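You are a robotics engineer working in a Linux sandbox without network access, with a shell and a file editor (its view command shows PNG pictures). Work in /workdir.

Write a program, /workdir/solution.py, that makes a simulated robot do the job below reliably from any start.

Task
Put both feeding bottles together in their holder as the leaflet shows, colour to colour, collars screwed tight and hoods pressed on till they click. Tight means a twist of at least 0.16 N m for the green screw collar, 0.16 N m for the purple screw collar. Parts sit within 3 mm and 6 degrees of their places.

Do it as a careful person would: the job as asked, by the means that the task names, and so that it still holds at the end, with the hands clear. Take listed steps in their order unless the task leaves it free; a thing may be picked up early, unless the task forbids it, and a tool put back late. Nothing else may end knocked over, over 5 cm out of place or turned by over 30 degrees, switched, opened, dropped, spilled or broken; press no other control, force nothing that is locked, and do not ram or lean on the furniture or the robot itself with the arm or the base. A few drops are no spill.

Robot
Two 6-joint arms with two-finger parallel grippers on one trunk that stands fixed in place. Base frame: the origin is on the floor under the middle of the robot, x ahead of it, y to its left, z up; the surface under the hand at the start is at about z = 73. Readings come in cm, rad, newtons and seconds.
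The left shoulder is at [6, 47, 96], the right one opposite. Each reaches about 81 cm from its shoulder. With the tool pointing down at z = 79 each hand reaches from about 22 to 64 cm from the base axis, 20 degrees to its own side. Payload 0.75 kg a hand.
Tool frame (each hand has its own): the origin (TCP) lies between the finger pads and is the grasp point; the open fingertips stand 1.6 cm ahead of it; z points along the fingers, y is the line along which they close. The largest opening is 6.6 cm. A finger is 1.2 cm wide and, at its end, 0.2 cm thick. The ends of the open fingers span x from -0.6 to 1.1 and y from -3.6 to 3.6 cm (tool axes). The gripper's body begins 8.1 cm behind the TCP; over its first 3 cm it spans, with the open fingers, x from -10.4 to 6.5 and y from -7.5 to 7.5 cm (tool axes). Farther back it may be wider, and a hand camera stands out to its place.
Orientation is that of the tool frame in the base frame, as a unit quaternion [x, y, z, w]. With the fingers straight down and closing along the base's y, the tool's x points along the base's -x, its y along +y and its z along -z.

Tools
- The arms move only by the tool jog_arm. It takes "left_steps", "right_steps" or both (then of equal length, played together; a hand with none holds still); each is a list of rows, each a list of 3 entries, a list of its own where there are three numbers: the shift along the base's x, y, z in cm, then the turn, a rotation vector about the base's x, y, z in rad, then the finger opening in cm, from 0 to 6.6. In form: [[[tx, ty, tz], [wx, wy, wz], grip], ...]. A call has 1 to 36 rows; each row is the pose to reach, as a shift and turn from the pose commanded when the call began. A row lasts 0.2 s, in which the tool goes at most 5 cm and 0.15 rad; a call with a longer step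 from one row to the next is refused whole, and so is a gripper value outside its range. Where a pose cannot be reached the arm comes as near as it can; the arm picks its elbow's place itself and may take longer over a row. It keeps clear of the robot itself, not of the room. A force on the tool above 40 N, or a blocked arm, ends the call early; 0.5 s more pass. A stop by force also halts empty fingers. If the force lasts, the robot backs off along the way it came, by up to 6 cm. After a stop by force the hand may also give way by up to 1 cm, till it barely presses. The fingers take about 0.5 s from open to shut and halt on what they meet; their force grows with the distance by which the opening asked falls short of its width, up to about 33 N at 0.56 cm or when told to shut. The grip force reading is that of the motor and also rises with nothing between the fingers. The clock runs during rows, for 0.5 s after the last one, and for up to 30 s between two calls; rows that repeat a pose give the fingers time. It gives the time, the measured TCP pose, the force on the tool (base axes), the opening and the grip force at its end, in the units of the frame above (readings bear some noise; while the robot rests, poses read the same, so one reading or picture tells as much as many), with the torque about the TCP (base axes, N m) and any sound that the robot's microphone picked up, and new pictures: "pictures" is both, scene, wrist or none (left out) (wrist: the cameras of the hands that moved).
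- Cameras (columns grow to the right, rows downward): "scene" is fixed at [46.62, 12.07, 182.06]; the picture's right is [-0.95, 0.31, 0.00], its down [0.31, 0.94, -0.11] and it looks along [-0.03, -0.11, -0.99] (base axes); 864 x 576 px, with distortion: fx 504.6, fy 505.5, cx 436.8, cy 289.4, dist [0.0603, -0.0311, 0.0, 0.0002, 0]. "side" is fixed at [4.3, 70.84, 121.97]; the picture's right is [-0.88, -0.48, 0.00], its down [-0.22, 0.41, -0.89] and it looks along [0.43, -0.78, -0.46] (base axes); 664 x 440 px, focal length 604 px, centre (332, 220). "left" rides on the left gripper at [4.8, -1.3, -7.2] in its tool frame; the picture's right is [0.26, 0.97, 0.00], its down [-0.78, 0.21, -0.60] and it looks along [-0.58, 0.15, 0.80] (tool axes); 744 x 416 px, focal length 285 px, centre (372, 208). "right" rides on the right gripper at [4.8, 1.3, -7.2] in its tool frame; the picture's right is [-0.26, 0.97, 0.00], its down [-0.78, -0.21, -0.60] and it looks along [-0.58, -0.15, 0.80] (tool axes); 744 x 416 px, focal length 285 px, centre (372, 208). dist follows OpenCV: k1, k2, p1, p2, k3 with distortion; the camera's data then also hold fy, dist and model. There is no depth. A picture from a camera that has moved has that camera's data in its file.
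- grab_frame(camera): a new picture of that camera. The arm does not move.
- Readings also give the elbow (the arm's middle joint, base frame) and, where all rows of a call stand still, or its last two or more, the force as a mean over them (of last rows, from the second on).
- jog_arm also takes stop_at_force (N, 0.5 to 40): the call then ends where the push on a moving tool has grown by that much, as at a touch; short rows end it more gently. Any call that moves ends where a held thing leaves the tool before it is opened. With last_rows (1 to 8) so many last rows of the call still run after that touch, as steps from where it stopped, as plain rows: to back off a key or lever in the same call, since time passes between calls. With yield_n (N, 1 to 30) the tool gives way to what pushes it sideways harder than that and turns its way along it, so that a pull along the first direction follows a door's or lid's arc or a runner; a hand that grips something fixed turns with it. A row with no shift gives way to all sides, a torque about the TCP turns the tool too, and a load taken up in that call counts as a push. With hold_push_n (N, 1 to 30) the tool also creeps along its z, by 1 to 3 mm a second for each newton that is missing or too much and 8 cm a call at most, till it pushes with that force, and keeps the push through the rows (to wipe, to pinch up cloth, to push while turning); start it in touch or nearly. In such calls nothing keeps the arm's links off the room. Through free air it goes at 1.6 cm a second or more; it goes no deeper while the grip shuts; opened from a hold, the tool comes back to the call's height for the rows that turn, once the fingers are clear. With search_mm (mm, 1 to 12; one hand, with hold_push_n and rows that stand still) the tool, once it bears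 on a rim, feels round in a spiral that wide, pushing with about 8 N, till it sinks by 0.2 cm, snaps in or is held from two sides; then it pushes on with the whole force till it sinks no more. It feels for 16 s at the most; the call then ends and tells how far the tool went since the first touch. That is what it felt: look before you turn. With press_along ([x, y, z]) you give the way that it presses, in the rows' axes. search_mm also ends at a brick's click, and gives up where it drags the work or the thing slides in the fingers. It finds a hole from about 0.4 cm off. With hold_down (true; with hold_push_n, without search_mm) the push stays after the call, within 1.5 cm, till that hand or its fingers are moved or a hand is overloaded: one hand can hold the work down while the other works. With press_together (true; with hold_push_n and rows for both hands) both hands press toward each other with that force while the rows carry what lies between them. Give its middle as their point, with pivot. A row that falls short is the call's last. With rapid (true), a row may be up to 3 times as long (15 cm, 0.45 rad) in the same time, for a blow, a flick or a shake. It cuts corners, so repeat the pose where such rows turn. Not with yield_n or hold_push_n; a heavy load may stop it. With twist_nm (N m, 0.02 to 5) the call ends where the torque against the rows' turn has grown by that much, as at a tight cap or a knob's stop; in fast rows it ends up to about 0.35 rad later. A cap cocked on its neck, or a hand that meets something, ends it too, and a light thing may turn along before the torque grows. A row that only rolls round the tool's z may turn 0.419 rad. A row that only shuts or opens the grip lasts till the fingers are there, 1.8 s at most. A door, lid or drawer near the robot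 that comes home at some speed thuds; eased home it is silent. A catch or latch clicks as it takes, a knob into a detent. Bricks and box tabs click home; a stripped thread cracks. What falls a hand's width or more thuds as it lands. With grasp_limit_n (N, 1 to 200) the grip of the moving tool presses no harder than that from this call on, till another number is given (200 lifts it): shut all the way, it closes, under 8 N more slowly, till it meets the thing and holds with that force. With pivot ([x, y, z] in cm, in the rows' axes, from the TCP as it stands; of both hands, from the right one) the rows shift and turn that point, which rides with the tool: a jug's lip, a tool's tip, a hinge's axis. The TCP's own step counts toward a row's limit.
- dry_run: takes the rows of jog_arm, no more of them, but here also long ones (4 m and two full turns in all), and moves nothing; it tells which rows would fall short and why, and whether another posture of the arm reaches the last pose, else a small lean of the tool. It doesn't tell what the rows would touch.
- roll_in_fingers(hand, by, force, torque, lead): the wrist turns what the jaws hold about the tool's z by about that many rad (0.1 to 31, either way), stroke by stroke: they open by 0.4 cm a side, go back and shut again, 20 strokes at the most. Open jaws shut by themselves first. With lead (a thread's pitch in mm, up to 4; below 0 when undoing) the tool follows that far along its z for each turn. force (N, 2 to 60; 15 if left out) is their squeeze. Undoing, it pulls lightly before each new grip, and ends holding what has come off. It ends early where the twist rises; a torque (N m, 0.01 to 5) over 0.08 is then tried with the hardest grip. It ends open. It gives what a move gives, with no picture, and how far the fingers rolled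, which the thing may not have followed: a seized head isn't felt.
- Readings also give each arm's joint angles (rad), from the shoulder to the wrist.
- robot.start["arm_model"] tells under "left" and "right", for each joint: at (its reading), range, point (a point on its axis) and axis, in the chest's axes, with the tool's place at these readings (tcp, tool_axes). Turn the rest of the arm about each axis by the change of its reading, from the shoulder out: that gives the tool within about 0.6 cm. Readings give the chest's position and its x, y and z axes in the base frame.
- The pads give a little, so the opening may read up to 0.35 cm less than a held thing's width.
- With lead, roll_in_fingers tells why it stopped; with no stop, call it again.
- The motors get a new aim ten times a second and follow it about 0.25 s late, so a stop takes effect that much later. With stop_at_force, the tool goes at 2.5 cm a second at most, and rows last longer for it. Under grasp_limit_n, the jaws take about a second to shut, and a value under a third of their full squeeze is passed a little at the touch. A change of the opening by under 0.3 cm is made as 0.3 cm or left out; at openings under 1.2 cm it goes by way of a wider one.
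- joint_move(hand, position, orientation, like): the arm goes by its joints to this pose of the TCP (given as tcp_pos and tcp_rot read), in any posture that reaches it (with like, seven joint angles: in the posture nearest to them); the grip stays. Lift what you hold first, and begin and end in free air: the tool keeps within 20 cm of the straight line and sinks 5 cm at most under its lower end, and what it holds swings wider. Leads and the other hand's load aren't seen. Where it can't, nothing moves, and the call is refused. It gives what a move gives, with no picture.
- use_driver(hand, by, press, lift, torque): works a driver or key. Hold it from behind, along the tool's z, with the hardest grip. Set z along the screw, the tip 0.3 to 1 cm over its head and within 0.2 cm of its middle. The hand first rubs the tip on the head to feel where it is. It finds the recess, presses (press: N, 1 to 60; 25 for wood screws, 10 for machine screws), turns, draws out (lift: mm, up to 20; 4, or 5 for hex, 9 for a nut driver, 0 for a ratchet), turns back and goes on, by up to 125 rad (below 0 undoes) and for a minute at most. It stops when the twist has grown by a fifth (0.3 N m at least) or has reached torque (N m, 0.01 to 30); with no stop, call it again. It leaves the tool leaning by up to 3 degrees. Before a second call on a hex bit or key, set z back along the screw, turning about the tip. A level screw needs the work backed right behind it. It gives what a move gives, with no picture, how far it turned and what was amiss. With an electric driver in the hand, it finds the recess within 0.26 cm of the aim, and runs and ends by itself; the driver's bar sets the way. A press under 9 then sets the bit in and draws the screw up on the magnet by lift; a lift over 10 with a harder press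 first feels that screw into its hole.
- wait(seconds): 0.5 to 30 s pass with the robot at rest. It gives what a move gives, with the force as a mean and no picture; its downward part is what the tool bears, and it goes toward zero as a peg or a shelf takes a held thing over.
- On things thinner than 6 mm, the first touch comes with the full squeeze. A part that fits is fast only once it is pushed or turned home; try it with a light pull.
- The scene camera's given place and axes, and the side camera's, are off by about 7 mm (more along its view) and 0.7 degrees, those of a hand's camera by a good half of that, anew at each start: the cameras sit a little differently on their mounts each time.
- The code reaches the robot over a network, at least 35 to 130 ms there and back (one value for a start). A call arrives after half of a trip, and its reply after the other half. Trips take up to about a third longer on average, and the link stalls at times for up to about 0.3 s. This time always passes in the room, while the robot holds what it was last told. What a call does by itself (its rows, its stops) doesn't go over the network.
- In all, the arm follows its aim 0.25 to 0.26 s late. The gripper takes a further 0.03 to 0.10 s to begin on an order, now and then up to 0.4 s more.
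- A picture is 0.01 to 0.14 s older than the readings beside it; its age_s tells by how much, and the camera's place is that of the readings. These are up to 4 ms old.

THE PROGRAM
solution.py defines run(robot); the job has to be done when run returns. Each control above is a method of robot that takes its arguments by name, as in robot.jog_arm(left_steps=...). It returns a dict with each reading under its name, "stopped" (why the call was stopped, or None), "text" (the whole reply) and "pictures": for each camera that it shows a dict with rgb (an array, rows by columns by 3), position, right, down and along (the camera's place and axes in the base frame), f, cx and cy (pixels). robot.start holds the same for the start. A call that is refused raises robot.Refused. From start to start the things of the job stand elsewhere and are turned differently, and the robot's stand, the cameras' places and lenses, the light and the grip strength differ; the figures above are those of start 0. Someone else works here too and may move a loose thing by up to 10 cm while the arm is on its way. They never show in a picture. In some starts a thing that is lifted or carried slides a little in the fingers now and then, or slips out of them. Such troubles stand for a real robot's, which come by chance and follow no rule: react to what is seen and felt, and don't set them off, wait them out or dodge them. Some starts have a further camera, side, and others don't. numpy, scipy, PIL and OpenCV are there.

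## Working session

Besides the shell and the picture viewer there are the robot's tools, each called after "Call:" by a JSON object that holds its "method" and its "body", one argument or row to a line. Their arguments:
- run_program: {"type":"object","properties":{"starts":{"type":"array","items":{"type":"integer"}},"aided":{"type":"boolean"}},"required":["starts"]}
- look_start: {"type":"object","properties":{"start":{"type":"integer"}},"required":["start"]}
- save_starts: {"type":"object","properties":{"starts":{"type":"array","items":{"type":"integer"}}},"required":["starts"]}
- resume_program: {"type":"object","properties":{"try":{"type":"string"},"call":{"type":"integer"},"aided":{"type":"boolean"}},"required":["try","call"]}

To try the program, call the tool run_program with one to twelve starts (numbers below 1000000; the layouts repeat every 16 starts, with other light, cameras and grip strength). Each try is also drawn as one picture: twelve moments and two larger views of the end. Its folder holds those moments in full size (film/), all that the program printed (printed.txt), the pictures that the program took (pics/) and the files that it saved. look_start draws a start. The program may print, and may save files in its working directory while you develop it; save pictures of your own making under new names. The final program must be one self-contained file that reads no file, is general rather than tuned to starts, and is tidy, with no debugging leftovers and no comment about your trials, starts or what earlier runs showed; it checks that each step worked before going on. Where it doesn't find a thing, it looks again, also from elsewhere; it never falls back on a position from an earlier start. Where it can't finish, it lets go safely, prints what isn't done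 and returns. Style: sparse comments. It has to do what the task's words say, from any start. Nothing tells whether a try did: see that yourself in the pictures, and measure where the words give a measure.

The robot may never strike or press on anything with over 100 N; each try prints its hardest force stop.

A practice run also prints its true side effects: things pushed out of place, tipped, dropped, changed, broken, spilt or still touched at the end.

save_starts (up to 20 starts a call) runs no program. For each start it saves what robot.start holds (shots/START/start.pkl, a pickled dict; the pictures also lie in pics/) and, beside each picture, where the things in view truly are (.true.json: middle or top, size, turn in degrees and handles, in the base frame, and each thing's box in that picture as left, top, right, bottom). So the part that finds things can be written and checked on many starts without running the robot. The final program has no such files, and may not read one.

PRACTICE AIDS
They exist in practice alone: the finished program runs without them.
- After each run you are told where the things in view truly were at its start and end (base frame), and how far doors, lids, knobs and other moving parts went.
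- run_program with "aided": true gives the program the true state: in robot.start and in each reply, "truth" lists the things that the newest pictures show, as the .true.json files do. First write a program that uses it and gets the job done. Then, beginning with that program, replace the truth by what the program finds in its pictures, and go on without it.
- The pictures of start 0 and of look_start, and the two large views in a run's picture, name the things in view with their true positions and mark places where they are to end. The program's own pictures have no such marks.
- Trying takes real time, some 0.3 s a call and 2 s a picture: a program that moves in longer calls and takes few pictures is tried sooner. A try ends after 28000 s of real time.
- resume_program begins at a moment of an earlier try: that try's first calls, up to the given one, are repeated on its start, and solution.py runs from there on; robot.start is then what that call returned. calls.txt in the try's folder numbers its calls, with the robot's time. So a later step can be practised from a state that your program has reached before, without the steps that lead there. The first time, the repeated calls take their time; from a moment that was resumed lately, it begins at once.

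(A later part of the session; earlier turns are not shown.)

```bash
cd /workdir; cat src/6_plan.py src/1_geom.py src/2_shapes.py
```

```text
# ---------------------------------------------------------------- planning

# A grip: height of the fingertips on the part, width there, opening before it, force, range of lean, cost.
Grip = namedtuple('Grip', 'tip width opening force least most cost')
GRIPS = {
    'holder': [Grip(1.6, 4.65, 6.6, 200, 0, 20, 0)],
    'bottle': [Grip(6.3, 4.8, 6.6, 200, 0, 60, 0), Grip(4.6, 4.8, 6.6, 200, 30, 180, 0.3)],
    'vent': [Grip(7.8, 1.1, 4.8, 20, 0, 60, 0), Grip(4.0, 0.75, 3.0, 20, 55, 125, 5)],
    'teat': [Grip(0.55, 2.65, 5.0, 2, 0, 130, 0), Grip(0.8, 2.65, 5.0, 2, 0, 130, 2)],
    'collar': [Grip(0.35, 4.85, 6.6, 200, 0, 180, 0), Grip(0.75, 4.85, 6.6, 200, 0, 60, 2)],
    'hood': [Grip(0.4, 4.8, 6.6, 200, 0, 180, 0), Grip(0.8, 4.8, 6.6, 200, 0, 60, 2)],
}
# A seat: height of the part's foot over its base, of the narrow passage over the seat, and of free air.
Seat = namedtuple('Seat', 'height rim clear')
SEATS = {'bottle': Seat(1.1, 2.25, 4.5), 'vent': Seat(3.6, 0.7, 9), 'teat': Seat(11.1, 1.4, 3.5),
         'collar': Seat(10.05, 1.3, 6.8), 'hood': Seat(11.8, 0.6, 5.2), None: Seat(0, 0, 3)}
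PAD = np.array([0.3, 0, 0.85])
BACK = 7.0
SPINS = pose(turn(2, np.radians(np.arange(0, 360, 15))))
LEANS = np.array([*range(-175, -45, 10), *range(-45, 45, 5), *range(45, 180, 10)])
RAISES = np.array([[0, 0, 0, 0, 0, 0], [0, -0.1, 0, 0, 0.05, 0], [0, -0.22, 0, 0, 0.15, 0], [0, -0.45, 0.2, 0, 0.2, 0],
                   [0, -0.75, 0.45, 0, 0.2, 0]])

Plan = namedtuple('Plan', 'cost arm grip grasp goal')


def hand_points(opening):
    z, across, outer, side = grid([1.6, 0.5, -1, -3, -5.5], [-1, 1], [0, 1], [-1, 1])
    fingers = np.c_[0.3 + across * (0.55 + 0.24 * (1.6 - z)), side * (opening / 2 + outer * (0.25 + 0.4 * (1.6 - z))), z]
    boxes = [(np.linspace(-10.4, 6.5, 6), np.linspace(-7.5, 7.5, 5), [-8.1]), ([3.3, 6.3], [-2.8, 0, 2.8], [-6.5]),
             ([-13.5, 7], np.linspace(-7.5, 7.5, 4), [-11.5, -17])]
    return np.concatenate([fingers] + [np.stack(grid(*box), 1) for box in boxes])


def spins(kind):
    return SPINS if kind in RESTS else SPINS[:1]


@cache
def grasps(kind):
    """The ways to hold a thing: tool poses in its frame, in each turn about its axis, with grips and costs."""
    ways = []
    for grip in GRIPS[kind]:
        leans = np.radians(LEANS[(abs(LEANS) >= grip.least) & (abs(LEANS) <= grip.most)])
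        twists = ([0], [0]) if kind in RESTS else ([-np.pi / 2, np.pi / 2], np.linspace(-0.2, 0.2, 7))
        for lean, roll, cant in zip(*grid(leans, *twists)):
            height = grip.tip + max(0.75 * np.cos(lean) + 0.7 * abs(np.sin(lean)), 0.7)
            R = turn(2, roll) @ turn(1, np.pi + lean) @ turn(0, cant)
            ways.append((lift(height) @ pose(R) @ shift(-PAD), grip, grip.cost + 3 * lean ** 2 + 80 * cant ** 2))
    poses, grips, costs = zip(*ways)
    return spins(kind) @ np.array(poses)[:, None], grips, np.array(costs)


class Planner(World):
    """Chooses grasps, places and paths that are in reach and clear of everything known."""

    def clearance(self, points, but, floor=1):
        """The least gap of each set of points. Height over the table and boards counts floor times."""
        gaps = np.minimum(floor * (points[..., 2] - TABLE - 0.1), SHAPES['stand'].distance(points))
        for thing in self.known(*but):
            for shape, _, offset in thing.pieces:
                at = thing.T @ offset
                near = norm(points - at[:3, 3]) < shape.radius + shape.high + 4
                local = apply(inverse(at), points[near])
                over = floor * (local[:, 2] - 0.9) if shape is SHAPES['board'] else -np.inf
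                gaps[near] = np.minimum(gaps[near], np.maximum(shape.distance(local), over))
        return gaps.min(-1)

    def rate(self, arm, tools, opening, rise, but):
        """The cost of working at each tool pose, which is left backwards and upwards."""
        stations = np.array([tools @ shift(-BACK * Z), tools @ shift(-BACK / 2 * Z), tools, lift(rise) @ tools])
        q, room = arm.solve(stations)
        room, cost = room.min(0), np.full(tools.shape[:-2], np.inf)
        fine = room > 0.02
        if fine.any():
            gap = self.clearance(apply(stations[:, fine], hand_points(opening)), but, floor=8).min(0)
            q = q[0, fine]
            cost[fine] = (np.where(gap > 0.25, 2 * np.maximum(2 - gap, 0) ** 2, np.inf) + 0.05 / room[fine]
                          + 0.4 * q[:, 3] ** 2 + 0.03 * q[:, 5] ** 2 + 0.2 * np.minimum(norm(q - arm.q), 1.5))
        return cost

    def options(self, thing, T, base=None):
        """The cost of holding a thing that is at T, on a base or on the table, for each arm, grasp and turn."""
        tools, rise = T @ grasps(thing.kind)[0], SEATS[base and thing.kind].clear
        return np.array([self.rate(arm, tools, GRIPS[thing.kind][0].opening, rise, [thing, base]) for arm in self.arms])

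    def join(self, thing, start, end, goal):
        poses, grips, costs = grasps(thing.kind)
        total = costs + start.min(2) + end.min(2)
        arm, way = np.unravel_index(total.argmin(), total.shape)
        return Plan(total.min(), self.arms[arm], grips[way], poses[way, start[arm, way].argmin()], goal)

    def plan(self, thing, goals, base=None):
        """The best way to the first of some goals that can be reached; for a part, else to a rest on the way."""
        start, plans = self.options(thing, thing.T, base if base and base.distance(thing.centre()[None]) < 2 else None), []
        if not np.isfinite(start.min()):
            return None
        for goal in goals:
            end = self.options(thing, goal, base)
            direct = self.join(thing, start, end, goal)
            if np.isfinite(direct.cost):
                return direct
        for rest in self.rests(thing, goal) if base else []:
            if thing.kind == 'vent' and tilt_of(rest) < 0.1:
                continue
            between = self.options(thing, rest)
            first, second = self.join(thing, start, between, rest), self.join(thing, between, end, goal)
            plans.append(first._replace(cost=first.cost + min(second.cost, 100 + 10 * tilt_of(rest))))
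            if sum(plan.cost < 100 for plan in plans) > 6:
                break
        return min((plan for plan in plans if np.isfinite(plan.cost)), key=lambda plan: plan.cost, default=None)

    def roomy(self, thing, poses, gap):
        """Which of these poses put a thing well on the table and apart from all others."""
        points = apply(poses, thing.skin())
        points[..., 2] = TABLE + 0.5
        return (self.inland(points).min(-1) > 4) & (self.clearance(points, [thing], floor=100) > gap)

    def rests(self, thing, goal):
        """Poses at free places on the table, handy for the arm that is nearest to the goal."""
        arm = self.nearest(goal[:3, 3])
        spots = np.stack(grid(np.arange(30, 66, 2.0), np.arange(-64, 65, 2.0), [0]), 1)
        cost = abs(norm((spots - arm.shoulder)[:, :2]) - 48) + 0.15 * norm((spots - thing.centre())[:, :2])
        cost[~self.roomy(thing, np.array([thing.resting(spot, 0, 0, TABLE) for spot in spots]), 4.5)] = np.inf
        for _ in range(6):
            if np.isfinite(cost.min()):
                spot = spots[cost.argmin()]
                cost[norm(spots - spot) < 9] = np.inf
                poses = np.array([thing.resting(spot, np.radians(tilt), yaw, TABLE) for tilt in RESTS[thing.kind][:2]
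                                  for yaw in (np.arange(10) * np.pi / 5 if tilt else [0])])
                yield from poses[self.roomy(thing, poses, 2)]

    def nearest(self, point):
        return min(self.arms, key=lambda arm: norm((point - arm.shoulder)[:2]))

    def holder_goals(self):
        """Places for the holder from which each arm reaches its ring, the best first. None where it may stay."""
        dx, dy, yaw = grid(np.arange(-24, 25, 1.5), np.arange(-24, 25, 1.5), np.radians(np.arange(-180, 180, 10)))
        poses = self.holder.moved(self.holder.T, np.c_[dx, dy, np.zeros((len(dx), 3)), yaw])
        rings = apply(poses, np.array(list(RINGS.values())))
        away = np.array([norm((rings - arm.shoulder)[..., :2]) for arm in self.arms])
        own, change = away[[0, 1], :, [0, 1]].T, 0.06 * np.hypot(dx, dy) + 0.5 * abs(yaw)
        cost = (0.03 * np.maximum(own - 55, 0) ** 2 + 3 * np.maximum(away.min(0) - 56, 0)).sum(1) + change
        cost += 1.5 * (change > 0.01)
        best = np.argsort(cost)[:6000]
        best = best[cost[best] < cost[change.argmin()]]
        return poses[best][self.roomy(self.holder, poses[best], 1.5)][:200:10]

    def route(self, arm, q):
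        """Postures that lead to q, raised as far as is needed to keep hand and load clear."""
        self.carry(arm)
        points = hand_points(max(arm.width, arm.opening))
        if arm.held:
            points = np.r_[points, apply(inverse(arm.tool()) @ arm.held.T, arm.held.skin())]
        routes = []
        for first, second in zip(*grid(*[range(len(RAISES))] * 2)):
            corners = [arm.q, np.clip(arm.q + RAISES[first], LOW, HIGH + 0.2) if first else arm.q,
                       np.clip(q + RAISES[second], LOW, HIGH + 0.2), q]
            path = np.concatenate([np.linspace(a, b, 2 + int(abs(b - a)[:5].max() / 0.04 + abs(b - a)[5] / 0.2))
                                   for a, b in zip(corners, corners[1:])])
            swept = apply(arm.tool(path), points)
            gaps, steps = self.clearance(swept, [arm.held]), norm(np.diff(swept, axis=0)).max(1)
            cost = (np.maximum(3.5 - gaps[1:], 0) ** 3 * steps).sum() + 0.3 * steps.sum()
            routes.append((gaps.min() < min(gaps[0], gaps[-1], 1) - 0.3, cost, path))
        blocked, _, path = min(routes, key=lambda route: route[:2])
        if blocked:
            raise Trouble(f'the {arm.name} arm has no free way')
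        return path

    def overlook(self, arm, point, roll, lean=0.0):
        """A posture from which the hand camera sees a place on the table, or None."""
        R = arm.downward(point, roll, np.arange(lean, 1, 0.05))
        tools = pose(R, point - R @ (arm.mount[:3, 3] + [-9, 0, 28]))
        tools[:, 2, 3] = np.maximum(tools[:, 2, 3], 94)
        q, room = arm.solve(tools)
        fine = (room > 0) & (self.clearance(apply(tools, hand_points(6.6)), []) > 4)
        return q[fine.argmax()] if fine.any() else None

    def vantage(self, arm, thing, tool):
        """A posture near a tool pose from which the camera sees a thing aslant, past the fingers and their load."""
        view, load = arm.view, [arm.held] if arm.held else []
        view.T = arm.camera(arm.q, arm.errors)
        offsets = np.stack(grid(np.arange(-9, 10, 3.0), np.arange(-9, 10, 3.0), [0, 2, 5]), 1)
        tools, points = shift(offsets) @ tool, hand_points(arm.width)
        if load:
            points = np.r_[points, apply(inverse(arm.tool()) @ arm.held.T, arm.held.skin())]
        q, room = arm.solve(tools)
        pixels = view.project(apply(arm.tool() @ inverse(tools) @ thing.T, thing.skin()))
        shown = view.inside(pixels) * (1 - view.sample(np.maximum(view.robot, view.covered(load)), pixels))
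        slant = norm(unit((tools @ arm.mount)[:, :3, 3] - thing.centre())[:, :2])
        merit = shown.mean(1) + 0.5 * np.minimum(slant, 0.6) - 0.012 * norm(offsets)
        merit -= 10 * (room < 0.01) + 5 * np.maximum(1.5 - self.clearance(apply(tools, points), load), 0)
        return q[merit.argmax()]
"""Assemble two feeding bottles in their holder.

The scene camera finds the parts. The hand cameras fit their outlines, and one Kalman filter
turns these fits into the parts' poses and the true geometry of both arms. Lengths are in cm.
"""
from collections import namedtuple
from functools import cache

import cv2
import numpy as np
from scipy.spatial.transform import Rotation

TABLE = 73.0
X, Y, Z = np.eye(3)


class Trouble(Exception):
    """A step went wrong and may be tried again."""


# ---------------------------------------------------------------- geometry

def norm(v):
    return np.linalg.norm(v, axis=-1)


def unit(v):
    return v / (norm(v)[..., None] + 1e-12)


def turn(axis, angle):
    angle = np.asarray(angle, float)
    i, j = (axis + 1) % 3, (axis + 2) % 3
    R = np.zeros(angle.shape + (3, 3))
    R[..., axis, axis] = 1
    R[..., i, i] = R[..., j, j] = np.cos(angle)
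    R[..., j, i], R[..., i, j] = np.sin(angle), -np.sin(angle)
    return R


def rot(vector):
    return Rotation.from_rotvec(vector).as_matrix()


def rotvec(R):
    return Rotation.from_matrix(R).as_rotvec()


def pose(R=np.eye(3), p=np.zeros(3)):
    T = np.zeros(np.broadcast_shapes(np.shape(R)[:-2], np.shape(p)[:-1]) + (4, 4))
    T[..., :3, :3], T[..., :3, 3], T[..., 3, 3] = R, p, 1
    return T


def shift(p):
    return pose(p=np.asarray(p, float))


def lift(height):
    return shift(np.multiply.outer(height, Z))


def inverse(T):
    R = np.swapaxes(T[..., :3, :3], -1, -2)
    return pose(R, -(R @ T[..., :3, 3:])[..., 0])


def apply(T, points):
    return np.atleast_2d(points) @ np.swapaxes(T[..., :3, :3], -1, -2) + T[..., None, :3, 3]


def from_twist(x):
    return pose(rot(x[..., 3:]), x[..., :3])


def to_twist(T):
    return np.concatenate([T[..., :3, 3], rotvec(T[..., :3, :3])], -1)


def difference(A, B):
    return np.concatenate([A[..., :3, 3] - B[..., :3, 3], rotvec((A @ inverse(B))[..., :3, :3])], -1)


def tilt_of(T):
    return np.arccos(np.clip(T[..., 2, 2], -1, 1))


def grid(*axes):
    return [a.ravel() for a in np.meshgrid(*axes, indexing='ij')]


# ---------------------------------------------------------------- shapes

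OUTER, INNER, BAND = range(3)
AROUND = (np.arange(64) + 0.5) * 2 * np.pi / 64


class Lathe:
    """A turned shape. Its (radius, height) profile runs from the underside up the outside."""

    def __init__(self, profile, creases=(), bands=()):
        self.profile = np.array(profile, float)
        self.edges = np.diff(self.profile, axis=0)
        self.normals = unit(self.edges[:, ::-1] * [1, -1])
        self.convex = (self.normals[:-1] * self.edges[1:]).sum(1) < 0
        self.creased = np.isin(np.arange(1, len(self.edges)), creases)
        self.bands = np.reshape(bands, (-1, 3))
        self.radius, self.low, self.high = self.profile[:, 0].max(), self.profile[:, 1].min(), self.profile[:, 1].max()
        counts = np.ceil(norm(self.edges) / 0.2).astype(int)
        self.owner = np.repeat(np.arange(len(counts)), counts)
        share = np.concatenate([(np.arange(n) + 0.5) / n for n in counts])
        self.samples = self.profile[self.owner] + share[:, None] * self.edges[self.owner]
        self.spacing = (norm(self.edges) / counts)[self.owner]

    def blocks(self, points, rays, near=0.0):
        (r, z), (dr, dz) = self.profile[:-1].T, self.edges.T
        dz = np.where(abs(dz) < 1e-3, 1e-3, dz)
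        a0, a1 = r + dr / dz * (points[:, 2:] - z), dr / dz * rays[:, 2:]
        a = (rays[:, :2] ** 2).sum(1)[:, None] - a1 ** 2 + 1e-12
        b = (points[:, :2] * rays[:, :2]).sum(1)[:, None] - a0 * a1
        gap = b * b - a * ((points[:, :2] ** 2).sum(1)[:, None] - a0 ** 2)
        t = (np.multiply.outer([1, -1], np.sqrt(np.maximum(gap, 0))) - b) / a
        along = (points[:, 2:] + t * rays[:, 2:] - z) / dz
        return ((gap > 0) & (t > near) & (along >= 0) & (along <= 1)).any((0, 2))

    def outline(self, eye):
        """Edge points seen from the eye, the stretch of edge at each, outward normals and roles."""
        def table(*columns):
            return np.stack(np.broadcast_arrays(*columns), 1)

        away, arc = norm(eye[:2]) + 1e-9, AROUND[1] - AROUND[0]
        level = (self.normals * (self.profile[:-1] - [0, eye[2]])).sum(1)
        facing = self.normals[:, :1] * away * np.cos(AROUND) > level[:, None]
        crease = facing[:-1] & facing[1:] & self.creased[:, None]
        i, k = np.nonzero((facing[:-1] != facing[1:]) & self.convex[:, None] | crease)
        rows = [table(*self.profile[i + 1].T, AROUND[k], *unit(self.normals[i] + self.normals[i + 1]).T,
                      0, 0, self.profile[i + 1, 0] * arc, crease[i, k] * INNER)]
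        grazing = (level / np.maximum(self.normals[:, 0] * away, 1e-9))[self.owner]
        m = abs(grazing) < 1
        for side in (1, -1):
            rows.append(table(*self.samples[m].T, side * np.arccos(grazing[m]), *self.normals[self.owner[m]].T,
                              *(unit(self.edges[self.owner[m]]).T * self.spacing[m]), 0, OUTER))
        for r, z, up in self.bands:
            rows.append(table(r + 0.03, z, AROUND[away * np.cos(AROUND) > 1.5 * r], 0.02, up, 0, 0, r * arc, BAND))
        r, z, angle, nr, nz, tr, tz, ta, roles = np.concatenate(rows).T
        R = turn(2, angle + np.arctan2(eye[1], eye[0]))
        points, normals, tangents = ((R @ table(*v)[..., None])[..., 0] for v in ((r, 0, z), (nr, 0, nz), (tr, ta, tz)))
        rays = unit(eye - points)
        roles[(roles == OUTER) & self.blocks(points + 0.07 * normals, -rays)] = INNER
        seen = ~self.blocks(points + 0.02 * normals, rays)
        return points[seen], tangents[seen], normals[seen], roles[seen]

    def distance(self, points):
        r, z = norm(points[..., :2]), points[..., 2]
        beyond = np.stack([r - self.radius, np.maximum(self.low - z, z - self.high)], -1)
        return norm(np.maximum(beyond, 0)) + np.minimum(beyond.max(-1), 0)

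    def skin(self):
        z, angle = grid(np.linspace(self.low, self.high, 4), AROUND[::8])
        return np.c_[self.radius * np.cos(angle), self.radius * np.sin(angle), z]


class Slab:
    """A flat block. Edges that face the eye show at the height front, the others at its top."""

    def __init__(self, length, width, high, front, low=0.0):
        self.half, self.low, self.high, self.front = np.array([length, width, 0]) / 2, low, high, front
        self.radius = norm(self.half)
        self.normals = np.repeat([X, Y, -X, -Y], 40, axis=0)
        self.tangents = np.cross(Z, self.normals) * (2 * self.half - 1) / 40
        self.points = self.normals * self.half + self.tangents * np.tile(np.arange(40) - 19.5, 4)[:, None]

    def blocks(self, points, rays, near=0.0):
        t = (self.high - points[:, 2]) / (rays[:, 2] + 1e-9)
        return (t > near + 0.5) & (abs(points + t[:, None] * rays) < self.half)[:, :2].all(1)

    def outline(self, eye):
        heights = np.where((self.normals * (eye - self.points)).sum(1) > 0, self.front, self.high)
        return self.points + heights[:, None] * Z, self.tangents, self.normals, np.full(160, OUTER)

    def distance(self, points):
        beyond = abs(points - Z * (self.low + self.high) / 2) - self.half - Z * (self.high - self.low) / 2
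        return norm(np.maximum(beyond, 0)) + np.minimum(beyond.max(-1), 0)

    def skin(self):
        return np.r_[self.points[::4] + self.low * Z, self.points[2::4] + self.high * Z]


SHAPES = {
    'bottle': Lathe([(0, 0), (2.45, 0.05), (2.5, 8.37), (2.04, 9.16), (1.97, 10.8), (1.72, 10.8), (1.7, 9.2), (0, 9.2)],
                    creases=(4,), bands=[(2.5, 0.36, -1), (2.5, 1.13, 1), (2.5, 7.15, -1), (2.5, 8.15, 1)]),
    'vent': Lathe([(0, 0), (0.41, 0), (0.41, 6.6), (1.47, 6.6), (1.62, 7.2), (1.95, 7.2), (1.95, 7.45), (0.58, 7.45),
                   (0.58, 8.8), (0, 8.8)], creases=(8,)),
    'teat': Lathe([(0, 0), (1.925, 0), (1.925, 0.22), (1.48, 0.22), (1.42, 1.44), (1.185, 1.94), (0.81, 2.25), (0.54, 2.44),
                   (0.61, 3.33), (0.51, 3.76), (0.28, 3.94), (0, 4)]),
    'collar': Lathe([(1.55, 2.0), (2.1, 2.0), (2.1, 0), (2.51, 0), (2.52, 1.96), (2.05, 1.96), (2.05, 2.52), (1.85, 2.65),
                     (1.55, 2.65), (1.55, 2.0)], creases=(2, 8)),
    'hood': Lathe([(0, 4), (1.4, 3.7), (2.15, 1.9), (2.15, 0), (2.47, 0), (2.48, 2.09), (1.54, 3.93), (0.92, 4.24),
                   (0, 4.27)], creases=(3, 5, 6)),
    'ring': Lathe([(0, 1), (3.1, 1), (3.1, 3.5), (2.85, 3.5), (2.58, 3.22), (2.58, 1), (0, 1)], creases=(5,)),
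    'peg': Lathe([(0, 0.8), (1, 0.8), (1, 3.8), (0.5, 3.8), (0.5, 1), (0, 1)]),
    'plate': Slab(18.95, 8.47, 0.9, 0.45),
    'board': Slab(20, 21, 0.71, 0.25),
    'card': Slab(29.7, 42, 0, 0, low=-0.3),
    'prop': Slab(19.3, 42, 6, 0),
    'stand': Slab(45, 130, 85, 0),
}
RINGS = {'green': -4.8 * X, 'purple': 4.8 * X}
CARD = pose(turn(1, -1.08), [7.0, 0, 13.3])
RESTS = {'bottle': (0, 90, 180), 'vent': (0, 78), 'teat': (0, 111), 'collar': (0, 90, 180), 'hood': (0, 90, 114, 180)}
SEEDS = {'leaflet': (['white'], 13, 9), 'holder': (['green', 'purple', 'white'], 2, 4), 'board': (['bamboo'], 0.8, 6),
         'bottle': (['white'], 5, 2), 'vent': ([None], 6, 1.5), 'teat': ([None], 2, 1.2), 'collar': ([None], 2, 1.8),
         'hood': ([None], 2, 1.8)}
LOOSE = {'part': np.array([1, 1, 0.5, 0.15, 0.15, 0.15]), 'leaflet': np.array([5, 5, 0.2, 0.02, 0.02, 0.2]),
         'holder': np.array([2, 2, 0.02, 0.002, 0.002, 0.2]), 'board': np.array([2, 2, 0.02, 0.002, 0.002, 0.2])}

Piece = namedtuple('Piece', 'shape colour offset')


class Thing:
    """A rigid thing made of pieces. T is its pose; None while its place is unknown."""

    def __init__(self, kind, colour, pieces=None):
        self.kind, self.colour = kind, colour
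        self.pieces = pieces or [Piece(SHAPES[kind], colour, pose())]
        self.middle = apply(self.pieces[0].offset, Z * self.pieces[0].shape.high * (0.8 if kind == 'vent' else 0.5))[0]
        self.size = min(self.pieces[0].shape.radius, 8)
        self.T, self.slot = None, None

    def __str__(self):
        return f'{self.colour} {self.kind}'

    def centre(self, T=None):
        return apply(self.T if T is None else T, self.middle)[..., 0, :]

    def moved(self, T, twist):
        centre = self.centre(T)
        return shift(centre) @ from_twist(twist) @ shift(-centre) @ T

    def squash(self, direction, share):
        local = direction @ self.T[:3, :3]
        self.pieces[0] = self.pieces[0]._replace(offset=pose(np.eye(3) - (1 - share) * np.outer(local, local)))

    def underside(self, T):
        r, z = self.pieces[0].shape.profile.T
        return T[2, 3] + (z * T[2, 2] - r * norm(T[:2, 2])).min()

    def resting(self, point, tilt, yaw, ground):
        T = pose(turn(2, yaw) @ turn(1, tilt))
        return shift([*(point - self.centre(T))[:2], ground - (self.underside(T) if self.kind in RESTS else 0)]) @ T

    def distance(self, points):
        return np.min([piece.shape.distance(apply(inverse(self.T @ piece.offset), points)) for piece in self.pieces], 0)

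    def skin(self):
        return np.concatenate([apply(piece.offset, piece.shape.skin()) for piece in self.pieces])
```

```bash
cd /workdir; cat src/3_vision.py; cat dev/debug.py; cat dev/sum.py dev/tl.sh dev/resume.sh dev/replay.py dev/ed.py
```

```text
# ---------------------------------------------------------------- pictures

HUES = {'blue': (-0.5, 0.27), 'purple': (0.2, 0.4)}
WOOD = np.float32([0.26, -0.3])
CELL = 0.5
PLAN = np.stack(np.meshgrid(np.arange(15, 110, CELL), np.arange(-85, 85, CELL), [0], indexing='ij'), -1)[:, :, 0]

Outline = namedtuple('Outline', 'points pixels normals roles colours margins faint share')
Fit = namedtuple('Fit', 'T twist weight pull score share')


def ramp(values, low, high):
    return np.clip((values - low) / (high - low), 0, 1).astype(np.float32)


def camera_pose(picture):
    axes = np.array([picture[name] for name in ('right', 'down', 'along')]).T
    return pose(Rotation.from_matrix(axes).as_matrix(), picture['position'])


class View:
    """A picture with a map for each colour. Colours are judged against the table's wood."""

    def __init__(self, picture, balances, learn):
        rgb = picture['rgb']
        self.focal = np.array([picture['f'], picture.get('fy', picture['f'])])
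        self.centre = np.array([picture['cx'], picture['cy']]) - 0.5
        self.size = np.array(rgb.shape[1::-1])
        if picture.get('dist') is not None:
            K = np.r_[np.c_[np.diag(self.focal), self.centre], [Z]]
            maps = cv2.initUndistortRectifyMap(K, np.array(picture['dist'], float), None, K, rgb.shape[1::-1], cv2.CV_32FC1)
            rgb = cv2.remap(rgb, *maps, cv2.INTER_CUBIC, borderMode=cv2.BORDER_REPLICATE)
        self.T = camera_pose(picture)
        self.image = cv2.GaussianBlur(rgb.astype(np.float32), (0, 0), 0.6)
        logs = np.log(cv2.GaussianBlur(self.image, (0, 0), 0.7) + 6)
        chroma, light = logs[..., ::2] - logs[..., 1:2], self.image.max(2)
        if learn or not balances:
            brown = (chroma[..., 0] > 0.12) & (chroma[..., 1] < -0.1) & (light > 50)
            brown &= chroma.sum(2) > np.percentile(chroma.sum(2)[brown], 80) - 0.07
            balances.append([*np.median(chroma[brown], 0), np.median(light[brown])])
        *wood, level = np.median(balances, 0)
        self.image /= level
        chroma, self.light = chroma + WOOD - np.float32(wood), light / level
        strength, self.yellow = norm(chroma), -chroma.sum(2)
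        warm = ramp(chroma[..., 0], 0.05, 0.13) * ramp(self.light, 0.35, 0.5)
        self.maps = {'white': ramp(strength, 0.28, 0.14) * ramp(self.light, 0.55, 0.75),
                     'wood': ramp(chroma @ WOOD, 0.09, 0.13) * warm,
                     'bamboo': ramp(self.yellow, 0.07, 0.13) * warm,
                     'amber': ramp(self.yellow, 0.05, 0.28) ** 2 * warm}
        self.maps['green'] = (ramp(chroma @ np.float32([-1, -0.45]), 0.07, 0.24) * ramp(chroma[..., 1], 0.05, -0.05)
                              * ramp(self.light, 0.15, 0.3))
        for name, hue in HUES.items():
            hue = np.float32(hue)
            match = (chroma @ hue - 0.8 * abs(chroma @ (hue[::-1] * [1, -1]))) / (hue @ hue)
            self.maps[name] = ramp(match, 0.1, 0.4) * ramp(self.light, 0.15, 0.3)
        dark = cv2.morphologyEx(np.uint8((self.light < 0.55) & (strength < 0.2) | (self.light < 0.12)), cv2.MORPH_OPEN,
                                np.ones((3, 3)))
        labels = cv2.connectedComponents(dark)[1]
        border = np.unique(np.r_[labels[2], labels[-3], labels[:, 2], labels[:, -3]])
        self.robot = cv2.dilate(np.float32(np.isin(labels, border[border > 0])), np.ones((5, 5)))

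    def project(self, points):
        local = (points - self.T[:3, 3]) @ self.T[:3, :3]
        return local[..., :2] / np.maximum(local[..., 2:], 0.1) * self.focal + self.centre

    def inside(self, pixels):
        return ((pixels > 3) & (pixels < self.size - 4)).all(-1)

    def from_above(self, image, height):
        pixels = self.project(PLAN + height * Z)
        return self.sample(image, pixels) * self.inside(pixels)

    def covered(self, things):
        mask = np.zeros_like(self.light)
        for thing in things:
            for piece in thing.pieces:
                points = apply(thing.T @ piece.offset, piece.shape.skin())
                points = points[(points - self.T[:3, 3]) @ self.T[:3, 2] > 2]
                if len(points) > 2:
                    cv2.fillConvexPoly(mask, cv2.convexHull(np.int32(self.project(points).round())), 1)
        return cv2.dilate(mask, np.ones((3, 3)))

    def scale(self, point):
        return self.focal[0] / max((point - self.T[:3, 3]) @ self.T[:3, 2], 1)

    def gradient(self, points, normals, centre):
        """How far points move along normals in the picture for a twist about the centre."""
        local = (points - self.T[:3, 3]) @ self.T[:3, :3]
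        flat = normals * self.focal / local[:, 2:]
        g = np.c_[flat, -(flat * local[:, :2]).sum(1) / local[:, 2]] @ self.T[:3, :3].T
        return np.c_[g, np.cross(points - centre, g)]

    @staticmethod
    def sample(image, pixels):
        return cv2.remap(image, np.float32(pixels), None, cv2.INTER_LINEAR, borderMode=cv2.BORDER_REPLICATE)

    def outline(self, thing, T, others, fingers=True):
        eye, parts, total = self.T[:3, 3], [], 1e-6
        solids = [(piece.shape, at @ piece.offset) for owner, at in [(thing, T)] + [(o, o.T) for o in others]
                  for piece in owner.pieces]
        for index, piece in enumerate(thing.pieces):
            if piece.colour is None:
                continue
            M = solids[index][1]
            points, tangents, normals, roles = piece.shape.outline(apply(inverse(M), eye)[0])
            pixels, ahead, outside = self.project(apply(M, np.array([points, points + tangents, points + 0.01 * normals])))
            spacing = 6 if isinstance(piece.shape, Slab) else 2.5
            keep = np.diff(np.floor(np.cumsum(np.minimum(norm(ahead - pixels) / spacing, 1))), prepend=0) > 0
            total += keep.sum()
            keep &= self.inside(pixels)
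            if fingers and keep.any():
                keep &= self.sample(self.robot, pixels[None])[0] < 0.5
            points, normals = apply(M, points), unit((ahead - pixels)[:, ::-1] * [1, -1])
            normals *= np.sign((normals * (outside - pixels)).sum(1))[:, None]
            rays = unit(eye - points)
            for other, (shape, at) in enumerate(solids):
                middle = apply(at, Z * shape.high / 2)[0]
                near = keep & (norm(np.cross(middle - points, rays)) < shape.radius + shape.high / 2)
                if other != index and near.any():
                    keep[near] = ~shape.blocks(apply(inverse(at), points[near]), rays[near] @ at[:3, :3], 0.1)
            colours = np.where((roles != BAND) & (piece.shape is SHAPES['bottle']), 'white', piece.colour)
            margins = np.full(len(points), max(1.5, 0.09 * piece.shape.radius * self.scale(M[:3, 3])))
            faint = np.full(len(points), piece.shape in (SHAPES['teat'], SHAPES['hood']))
            parts.append([a[keep] for a in (points, pixels, normals, roles, colours, margins, faint)])
        columns = [np.concatenate(column) for column in zip(*parts)]
        return Outline(*columns, len(columns[0]) / total)

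    def coloured(self, outline, pixels):
        values = np.zeros(pixels.shape[:2], np.float32)
        for colour in set(outline.colours):
            rows = outline.colours == colour
            values[rows] = self.sample(self.maps[colour], pixels[rows])
        return values

    def edges(self, outline, reach):
        """For each outline point, the offset to the best edge within reach and that edge's clearness."""
        offsets = np.arange(-reach - 1, reach + 2)
        lines = outline.pixels[:, None] + np.arange(-reach - 3, reach + 4)[:, None] * outline.normals[:, None]
        across = outline.normals[:, None, ::-1] * [1, -1]
        shades = sum(self.sample(self.image, lines + k * across) for k in (-1, 0, 1)) / 3
        colour = self.coloured(outline, lines)
        within, beyond = colour[:, :-4], colour[:, 4:]
        gate = np.where(outline.roles[:, None] == INNER, 0.6 * np.maximum(within, beyond), np.maximum(within - beyond, 0))
        response = norm(shades[:, 3:-1] - shades[:, 1:-3])
        amber = outline.colours == 'amber'
        response[amber] += 0.3 * np.maximum(colour[amber, 1:-3] - colour[amber, 3:-1], 0)
        gate[outline.faint] = 2 * np.maximum(gate, 0.4 * within)[outline.faint]
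        response *= gate * (1 - self.sample(self.robot, lines[:, 2:-2]))
        best = (np.sqrt(response) * np.exp(-0.5 * (offsets / reach) ** 2))[:, 1:-1].argmax(1) + 1
        a, b, c = (response[np.arange(len(best)), best + k] for k in (-1, 0, 1))
        offset = offsets[best] + np.clip(0.5 * (a - c) / np.minimum(a - 2 * b + c, -1e-6), -0.5, 0.5)
        return offset, ramp(b, 0.02, 0.13) * (b >= np.maximum(a, c))

    def slide(self, outline, spread):
        """The shift of the whole outline that best parts its colour from the surroundings, and how well."""
        reach = np.minimum(3 * np.sqrt(np.diag(spread)) + 1, 120)
        shifts = np.stack(grid(*(np.linspace(-r, r, 2 * int(min(r / 1.5, 20)) + 1) if r > 1.5 else [0] for r in reach)), 1)
        rows = np.flatnonzero(outline.roles != INNER)
        if not len(rows):
            return np.zeros(2), 0
        few = Outline(*(column[rows[::len(rows) // 60 + 1]] for column in outline[:-1]), 1)
        within, beyond = (self.coloured(few, (few.pixels + side * few.margins[:, None] * few.normals)[:, None] + shifts)
                          for side in (-1, 1))
        far = (shifts @ np.linalg.inv(spread + np.eye(2)) * shifts).sum(1)
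        contrast = (within - beyond).mean(0) - 0.008 * far
        return shifts[contrast.argmax()], contrast.max()

    def marks(self, thing, T):
        """From -1 to 1: whether the marks show that tell a part from its look-alikes."""
        if thing.kind == 'bottle':
            outline = self.outline(thing, T, [])
            bands = outline.roles == BAND
            steps = np.array([-0.35, 0.5])[:, None, None] * self.scale(thing.centre(T)) * outline.normals[bands]
            band, beside = self.sample(self.yellow, outline.pixels[bands] + steps).mean(1) if bands.any() else (0, 0)
            return np.clip(8 * (band - beside), -1, 1) * (1 if thing.colour == 'green' else -1)
        if thing.kind not in ('teat', 'collar', 'hood'):
            return 0
        middle = self.project(apply(T, np.c_[0.7 * np.cos(AROUND), 0.7 * np.sin(AROUND), np.full(64, 2.2)]))[None]
        if thing.kind == 'teat':
            return np.clip(4 * self.sample(self.maps['amber'], middle).mean() - 2, -1, 1)
        hole = ramp(self.sample(self.light, middle), 0.5, 0.3).mean()
        return 2 * hole - 1 if thing.kind == 'collar' else 1 - 2 * hole

    def merit(self, thing, fit):
        return fit.score * fit.share ** 0.2 + 0.2 * self.marks(thing, fit.T) - 0.05 * round(tilt_of(fit.T))

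    def fit(self, thing, start, doubt, others, rounds=7):
        """Fit a thing's outline, from a pose with the covariance doubt. None where too little of it shows."""
        centre, twist = thing.centre(start), np.zeros(6)
        scale, outline = self.scale(centre), self.outline(thing, start, others, fingers=False)
        if len(outline.points) < 12:
            return None
        J = self.gradient(np.tile(outline.points.mean(0), (2, 1)), np.eye(2), centre)
        spread = J @ doubt @ J.T
        gain = doubt @ J.T @ np.linalg.inv(spread + np.eye(2))
        if spread.trace() > 8:
            twist = gain @ self.slide(outline, spread)[0]
        rest, J = doubt - gain @ J @ doubt, self.gradient(outline.points, outline.normals, centre)
        widest = np.clip(3 + 2 * np.sqrt((J @ rest * J).sum(1).mean()), 3, 20)
        for reach in np.round(np.geomspace(widest, 2, rounds)).astype(int):
            T = thing.moved(start, twist)
            outline = self.outline(thing, T, others)
            if len(outline.points) < 12:
                return None
            offset, clear = self.edges(outline, reach)
            weights = 0.5 * clear / (1 + (offset / (0.4 * reach)) ** 2) * np.where(outline.roles == INNER, 0.5, 1)
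            J = self.gradient(outline.points, outline.normals, thing.centre(T))
            weight = (J.T * weights) @ J
            pull = (J.T * weights) @ offset + weight @ twist
            twist = np.linalg.solve(np.eye(6) + doubt @ weight, doubt @ pull)
        score = np.mean(clear * np.exp(-0.5 * (offset / (0.7 + 0.025 * scale)) ** 2))
        return Fit(thing.moved(start, twist), twist, weight, pull, score, outline.share)



# ---- debugging harness (not part of the final program)
import pickle, time, traceback, functools
LOGF = open('log.txt', 'w'); STATE = dict(n=0, depth=0, truth={}, job=None, view=None, snaps=[], time=0, pic=0)
np.set_printoptions(precision=2, suppress=True, linewidth=200)
def say(*a): print(f"{STATE['n']:3d} " + ' ' * STATE['depth'], *a, file=LOGF, flush=True)
class Proxy:
    def __init__(s, r): s.r = r; s.start = r.start; s.Refused = r.Refused
    def __getattr__(s, name):
        f = getattr(s.r, name)
        def call(**k):
            r = f(**k); STATE['n'] += 1; STATE['time'] = r.get('time', STATE['time'])
            if r.get('truth'): STATE['truth'] = r['truth']
            if r.get('stopped'): say('STOPPED', r['stopped'], r.get('left_moment'), r.get('right_moment'))
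            for l in r['text'].splitlines():
                if l.startswith('heard'): say('HEARD', l)
            return r
        return call
def nm(x):
    if isinstance(x, Thing): return x.colour[0] + x.kind[:3]
    if isinstance(x, Arm): return x.name[0].upper()
    if isinstance(x, Plan): return f'plan({x.cost:.1f} {nm(x.arm)} tip{x.grip.tip} lean{np.degrees(tilt_of(x.grasp @ pose(turn(1, np.pi)))):.0f} goal{x.goal[:3, 3]} tilt{np.degrees(tilt_of(x.goal)):.0f})'
    if isinstance(x, (str, bool, int, np.bool_)) or x is None: return str(x)
    if isinstance(x, float): return f'{x:.2f}'
    if isinstance(x, tuple): return '(' + ' '.join(nm(y) for y in x) + ')'
    return ''
def trace(cls, name, enter=False, after=None):
    f = getattr(cls, name)
    @functools.wraps(f)
    def g(self, *a, **k):
        head = name + ' ' + ' '.join(filter(None, map(nm, ([self] if cls is Arm else []) + list(a))))
        if enter: say('>', head); STATE['depth'] += 1
        try: r = f(self, *a, **k)
        except Trouble as e:
            if enter: say('TROUBLE', e)
            raise
        finally:
            if enter: STATE['depth'] -= 1
        if not enter or after or r is not None: say('<' if enter else '', head, '=', nm(r) if r is not None else '', after(self, *a, **k) if after else '')
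        return r
    setattr(cls, name, g)
KEY = {'holder': 'holder', 'bottle': 'banded', 'vent': 'vent', 'teat': 'amber', 'collar': 'collar', 'hood': 'hood'}
def true_of(t):
    c = [x for x in STATE['truth'] if KEY.get(t.kind, '#') in x['name'] and (t.colour not in SETS or t.colour in x['name'])]
    if not c or t.T is None: return ''
    m = apply(t.T, Z * (t.pieces[0].shape.high / 2 if t.kind in RESTS else 1.75))[0]
    x = min(c, key=lambda x: norm(np.array(x['centre']) - m))
    return f"true {x['centre']} {x['tilt']} err {(m - x['centre']) * 10}"
_fit = View.fit
def fit_(self, thing, *a, **k):
    r = _fit(self, thing, *a, **k); thing.last = r; return r
View.fit = fit_
def insp(w, view, t, roam=True):
    f = t.last; sd = np.sqrt(np.diag(w.P)[t.slot])
    return (f'{f.score:.2f}/{f.share:.2f} tw{f.twist[:3] * 10}' if f else '') + f' at {t.T[:3, 3]} tilt {np.degrees(tilt_of(t.T)):.1f} ' + true_of(t)
_observe = World.observe
def observe_(self, view, but=()):
    r = _observe(self, view, but)
    say(f"pic{STATE['pic']}", nm(view.arm), ' '.join(f"{nm(t)}{'' if ok else '!'}{t.last.score * 100:.0f}" for t, ok in r.items() if ok is not None))
    return r
World.observe = observe_
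_adopt = World.adopt
def adopt_(self, view, t, fits, mark):
    old = t.T; r = _adopt(self, view, t, fits, mark)
    if r and old is not None: say('ADOPT', nm(t), f'mark {mark:.2f}', difference(t.T, old) * [1, 1, 1, 57, 57, 57])
    return r
World.adopt = adopt_
def dump_view():
    v = STATE['view']
    if v is not None:
        im = cv2.resize(np.clip(v.image[..., ::-1] * 150, 0, 255).astype(np.uint8), None, fx=2, fy=2, interpolation=cv2.INTER_CUBIC)
        for t, o in v.drawn:
            for a, k in zip(o.pixels, o.roles): cv2.circle(im, tuple(np.round(((a + .5) * 2 - .5) * 8).astype(int)), 8, [(0, 0, 255), (0, 255, 255), (255, 0, 255)][int(k)], -1, cv2.LINE_AA, 3)
        cv2.imwrite(f"v{v.number:03d}.jpg", im, [1, 85]); STATE['view'] = None
_open = World.open
def open_(self, picture, arm):
    dump_view(); v = _open(self, picture, arm); STATE['pic'] = v.number = STATE['n']; v.drawn = []; STATE['view'] = v
    index = {id(s): k for k, s in SHAPES.items()}
    STATE['snaps'].append(dict(n=STATE['n'], picture={**picture, 'rgb': cv2.imencode('.png', picture['rgb'])[1]}, arm=arm and arm.name, mounted=[t.slot.start for t in self.mounted], P=self.P.astype(np.float64).copy(),
        arms=[dict(q=a.q, errors=a.errors, mount=a.mount, width=a.width, held=a.held and a.held.slot.start) for a in self.arms], scene=self.scene_errors, truth=STATE['truth'],
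        balances={(k and k.name): list(b) for k, b in self.balances.items()}, table=self.table,
        things=[(t.slot.start, t.T, [(index[id(p.shape)], p.colour, p.offset) for p in t.pieces]) for t in self.things]))
    return v
World.open = open_
def drawn(f):
    def g(self, *a, **k):
        r = f(self, *a, **k); v = STATE['view']
        if v is not None: v.drawn = [(t, v.outline(t, t.T, self.known(t))) for t in self.known()]
        return r
    return g
Job.look = drawn(Job.look); Job.overview = drawn(Job.overview)
def moved(arm, T, *a, **k): return f'miss {difference(arm.tool(), T) * [10, 10, 10, 57, 57, 57]} F{arm.force[2]:.0f}'
def state(arm, *a, **k): return f'w{arm.width} at {arm.tool()[:3, 3]} F{arm.force} M{arm.moment} q5 {arm.q[5]:.2f} lag {(arm.command - arm.q)[5] * 1e3:.0f}'
trace(World, 'inspect', after=insp); trace(Planner, 'plan'); trace(Job, 'misfit')
trace(Arm, 'move', after=moved); trace(Arm, 'settle', after=moved)
trace(Job, 'travel', after=lambda j, arm, q: f'{arm.tool()[:3, 3]} q{arm.q} miss {(arm.q - q) * 1e3}')
for n in ('jaws', 'press', 'roll'): trace(Arm, n, after=state)
for n in 'survey find pick hover put sink let_go seated set_holder screw snap place press_home arrived set_down recover over'.split():
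    if hasattr(Job, n): trace(Job, n, enter=True)
SENDS = []
_send = Arm.send
def send_(self, commands, **k):
    q0, c0 = self.q, self.command
    try: _send(self, commands, **k)
    finally: SENDS.append(dict(n=STATE['n'], arm=self.name, q0=q0, c0=c0, commands=np.array(commands), q=self.q, c=self.command, held=self.held and self.held.kind, play=self.play.copy(), force=self.force, moment=self.moment, width=self.width, errors=self.errors, jaws=bool(k)))
Arm.send = send_
_run = run
def run(robot):
    t0 = time.process_time()
    try: _run(Proxy(robot))
    except Exception:
        say(traceback.format_exc(-2)); print(traceback.format_exc()[-90:])
    finally:
        pickle.dump(SENDS, open('sends.pkl', 'wb')); dump_view(); pickle.dump(STATE['snaps'], open('snaps.pkl', 'wb')); say('END cpu', time.process_time() - t0, 'robot time', STATE['time'])
"""one block per try: events from the debug log and the true end state"""
import sys, re, glob, pickle, numpy as np
for d in sorted(glob.glob(f'/workdir/runs/{sys.argv[1]}*'), key=lambda d: int(d.split('start')[1])):
    L = [re.sub(' +', ' ', l.strip()) for l in open(d + '/log.txt')]; out = []; step = ''; last = None
    for l in L:
        if ' > place ' in l: step = l.split('place ')[1]
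        m = re.match(r'(\d+) (TROUBLE|STOPPED|HEARD|ADOPT|END|Traceback|> find|> set_down|> press_home)(.*)', l)
        if not m or 'torque grew' in l or 'heard: snap' in l or m[2] == '> press_home': continue
        if m[2] == 'ADOPT':
            x = np.array(m[3].split('[')[1].strip(' ]').split(), float)
            if np.linalg.norm(x[:3]) < 1 and np.linalg.norm(x[3:]) < 10: continue
            t = f'ADOPT {m[3].split()[0]} {np.linalg.norm(x[:3]):.1f}cm {np.linalg.norm(x[3:]):.0f}deg'
        else: t = (m[2] + m[3]).replace('TROUBLE ', '!').replace('the ', '').replace('; commanded pose is now measured one', '')[:75]
        if t != last: out.append(f'{m[1]} {t}')
        last = t
    S = pickle.load(open(d + '/snaps.pkl', 'rb')); ang = []
    for c in ('green', 'purple'):
        rel = []
        for s in S:
            f = lambda k: next((x for x in s['truth'] or [] if c in x['name'] and k in x['name']), None)
            a, b = f('collar'), f('banded')
            if a and b and np.linalg.norm(np.subtract(a['centre'], b['centre']) - [0, 0, 5.75]) < .45: rel.append(b['yaw'] - a['yaw'])
        ang.append(int(sum((x + 40) % 360 - 40 for x in np.diff(rel))) if rel else None)
    print('==', d.split('/')[-1], 'screwed', ang, 'snaps', sum('heard: snap' in l for l in L), 'domes', sum('> over' in l and 'hoo' in l for l in L), open(d + '/printed.txt').read()[:200].strip()); print('  ' + ' | '.join(out[:int(sys.argv[2]) if len(sys.argv) > 2 else 14]), '...' * (len(out) > 14))
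#!/bin/bash
# tl.sh run from to [grep -v pattern]
awk -v a=$2 -v b=$3 '$1+0>=a && $1+0<=b && $1 ~ /^[0-9]+$/' /workdir/runs/$1*/log.txt | grep -v -E "${4:-ZZZ}" | sed -E 's/ +/ /g; s/\[ /[/g; s/inspect (\w+) (True|False) =/i \1/' | cut -c1-170
#!/bin/bash
cd /workdir; cat src/[0-9]*.py dev/debug.py dev/resume.py > solution.py
printf "RUN_NAME, RUN_CALL, RUN_CODE = '%s', %s, '''%s'''\n" "$1" "$2" "$3" >> solution.py
python3 -m py_compile solution.py && rm -rf __pycache__ && echo resume at $(($2 - 1))
import glob, pickle, json, sys
exec(''.join(open(f).read() for f in sorted(glob.glob('/workdir/src/[0-9]*.py'))))
np.set_printoptions(precision=2, suppress=True, linewidth=200)
class Stub:
    start = pickle.load(open('/workdir/shots/0/start.pkl', 'rb'))
_cache = {}
def snaps(run):
    if run not in _cache:
        _cache.clear(); _cache[run] = pickle.load(open(glob.glob(f'/workdir/runs/{run}*/snaps.pkl')[0] if '_' not in run else f'/workdir/runs/{run}/snaps.pkl', 'rb'))
    return _cache[run]
def load(run, n, cls=None):
    s = n if isinstance(n, dict) else next(s for s in snaps(run) if s['n'] == n)
    w = (cls or Job)(Stub); by = {t.slot.start: t for t in w.things}; w.things = []
    for slot, T, pieces in s['things']:
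        t = by[slot]; t.T = T; t.pieces = [Piece(SHAPES[k], c, o) for k, c, o in pieces]; w.things.append(t)
    for a, d in zip(w.arms, s['arms']):
        a.q = a.anchor = a.command = d['q']; a.errors, a.mount, a.width = d['errors'], d['mount'], d['width']; a.opening = a.width; a.held = by.get(d['held'])
        if a.held: a.grip = GRIPS[a.held.kind][0]
    names = {None: None, 'left': w.arms[0], 'right': w.arms[1]}
    w.P, w.scene_errors, w.table = s['P'].copy(), s['scene'], s['table']; w.balances = {names[k]: list(v) for k, v in s['balances'].items()}
    w.mounted = [by[k] for k in s.get('mounted', [])]
    pic = {**s['picture'], 'rgb': cv2.imdecode(s['picture']['rgb'], 1)}; arm = names[s['arm']]
    v = View(pic, w.balances[arm], False); v.arm, v.given = arm, v.T; w.aim(v); w.truth = s['truth']; w.pic = pic
    if arm: arm.view = v
    return w, v
def overlay(v, outlines, k=2):
    im = cv2.resize(np.clip(v.image[..., ::-1] * 150, 0, 255).astype(np.uint8), None, fx=k, fy=k, interpolation=cv2.INTER_CUBIC)
    for o in outlines:
        for a, r in zip(o.pixels, o.roles): cv2.circle(im, tuple(np.round(((a + .5) * k - .5) * 8).astype(int)), 8, [(0, 0, 255), (0, 255, 255), (255, 0, 255)][int(r)], -1, cv2.LINE_AA, 3)
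    return im
def sub(f, a, b):
    f = '/workdir/' + f; s = open(f).read(); assert s.count(a) == 1, (f, a, s.count(a)); open(f, 'w').write(s.replace(a, b))
def between(f, a, b, new):
    """replace from marker a up to (not including) marker b; b None = end of file"""
    f = '/workdir/' + f; s = open(f).read(); assert s.count(a) == 1, (f, a, s.count(a)); i = s.index(a); j = len(s) if b is None else s.index(b, i + 1)
    open(f, 'w').write(s[:i] + new + s[j:])
```

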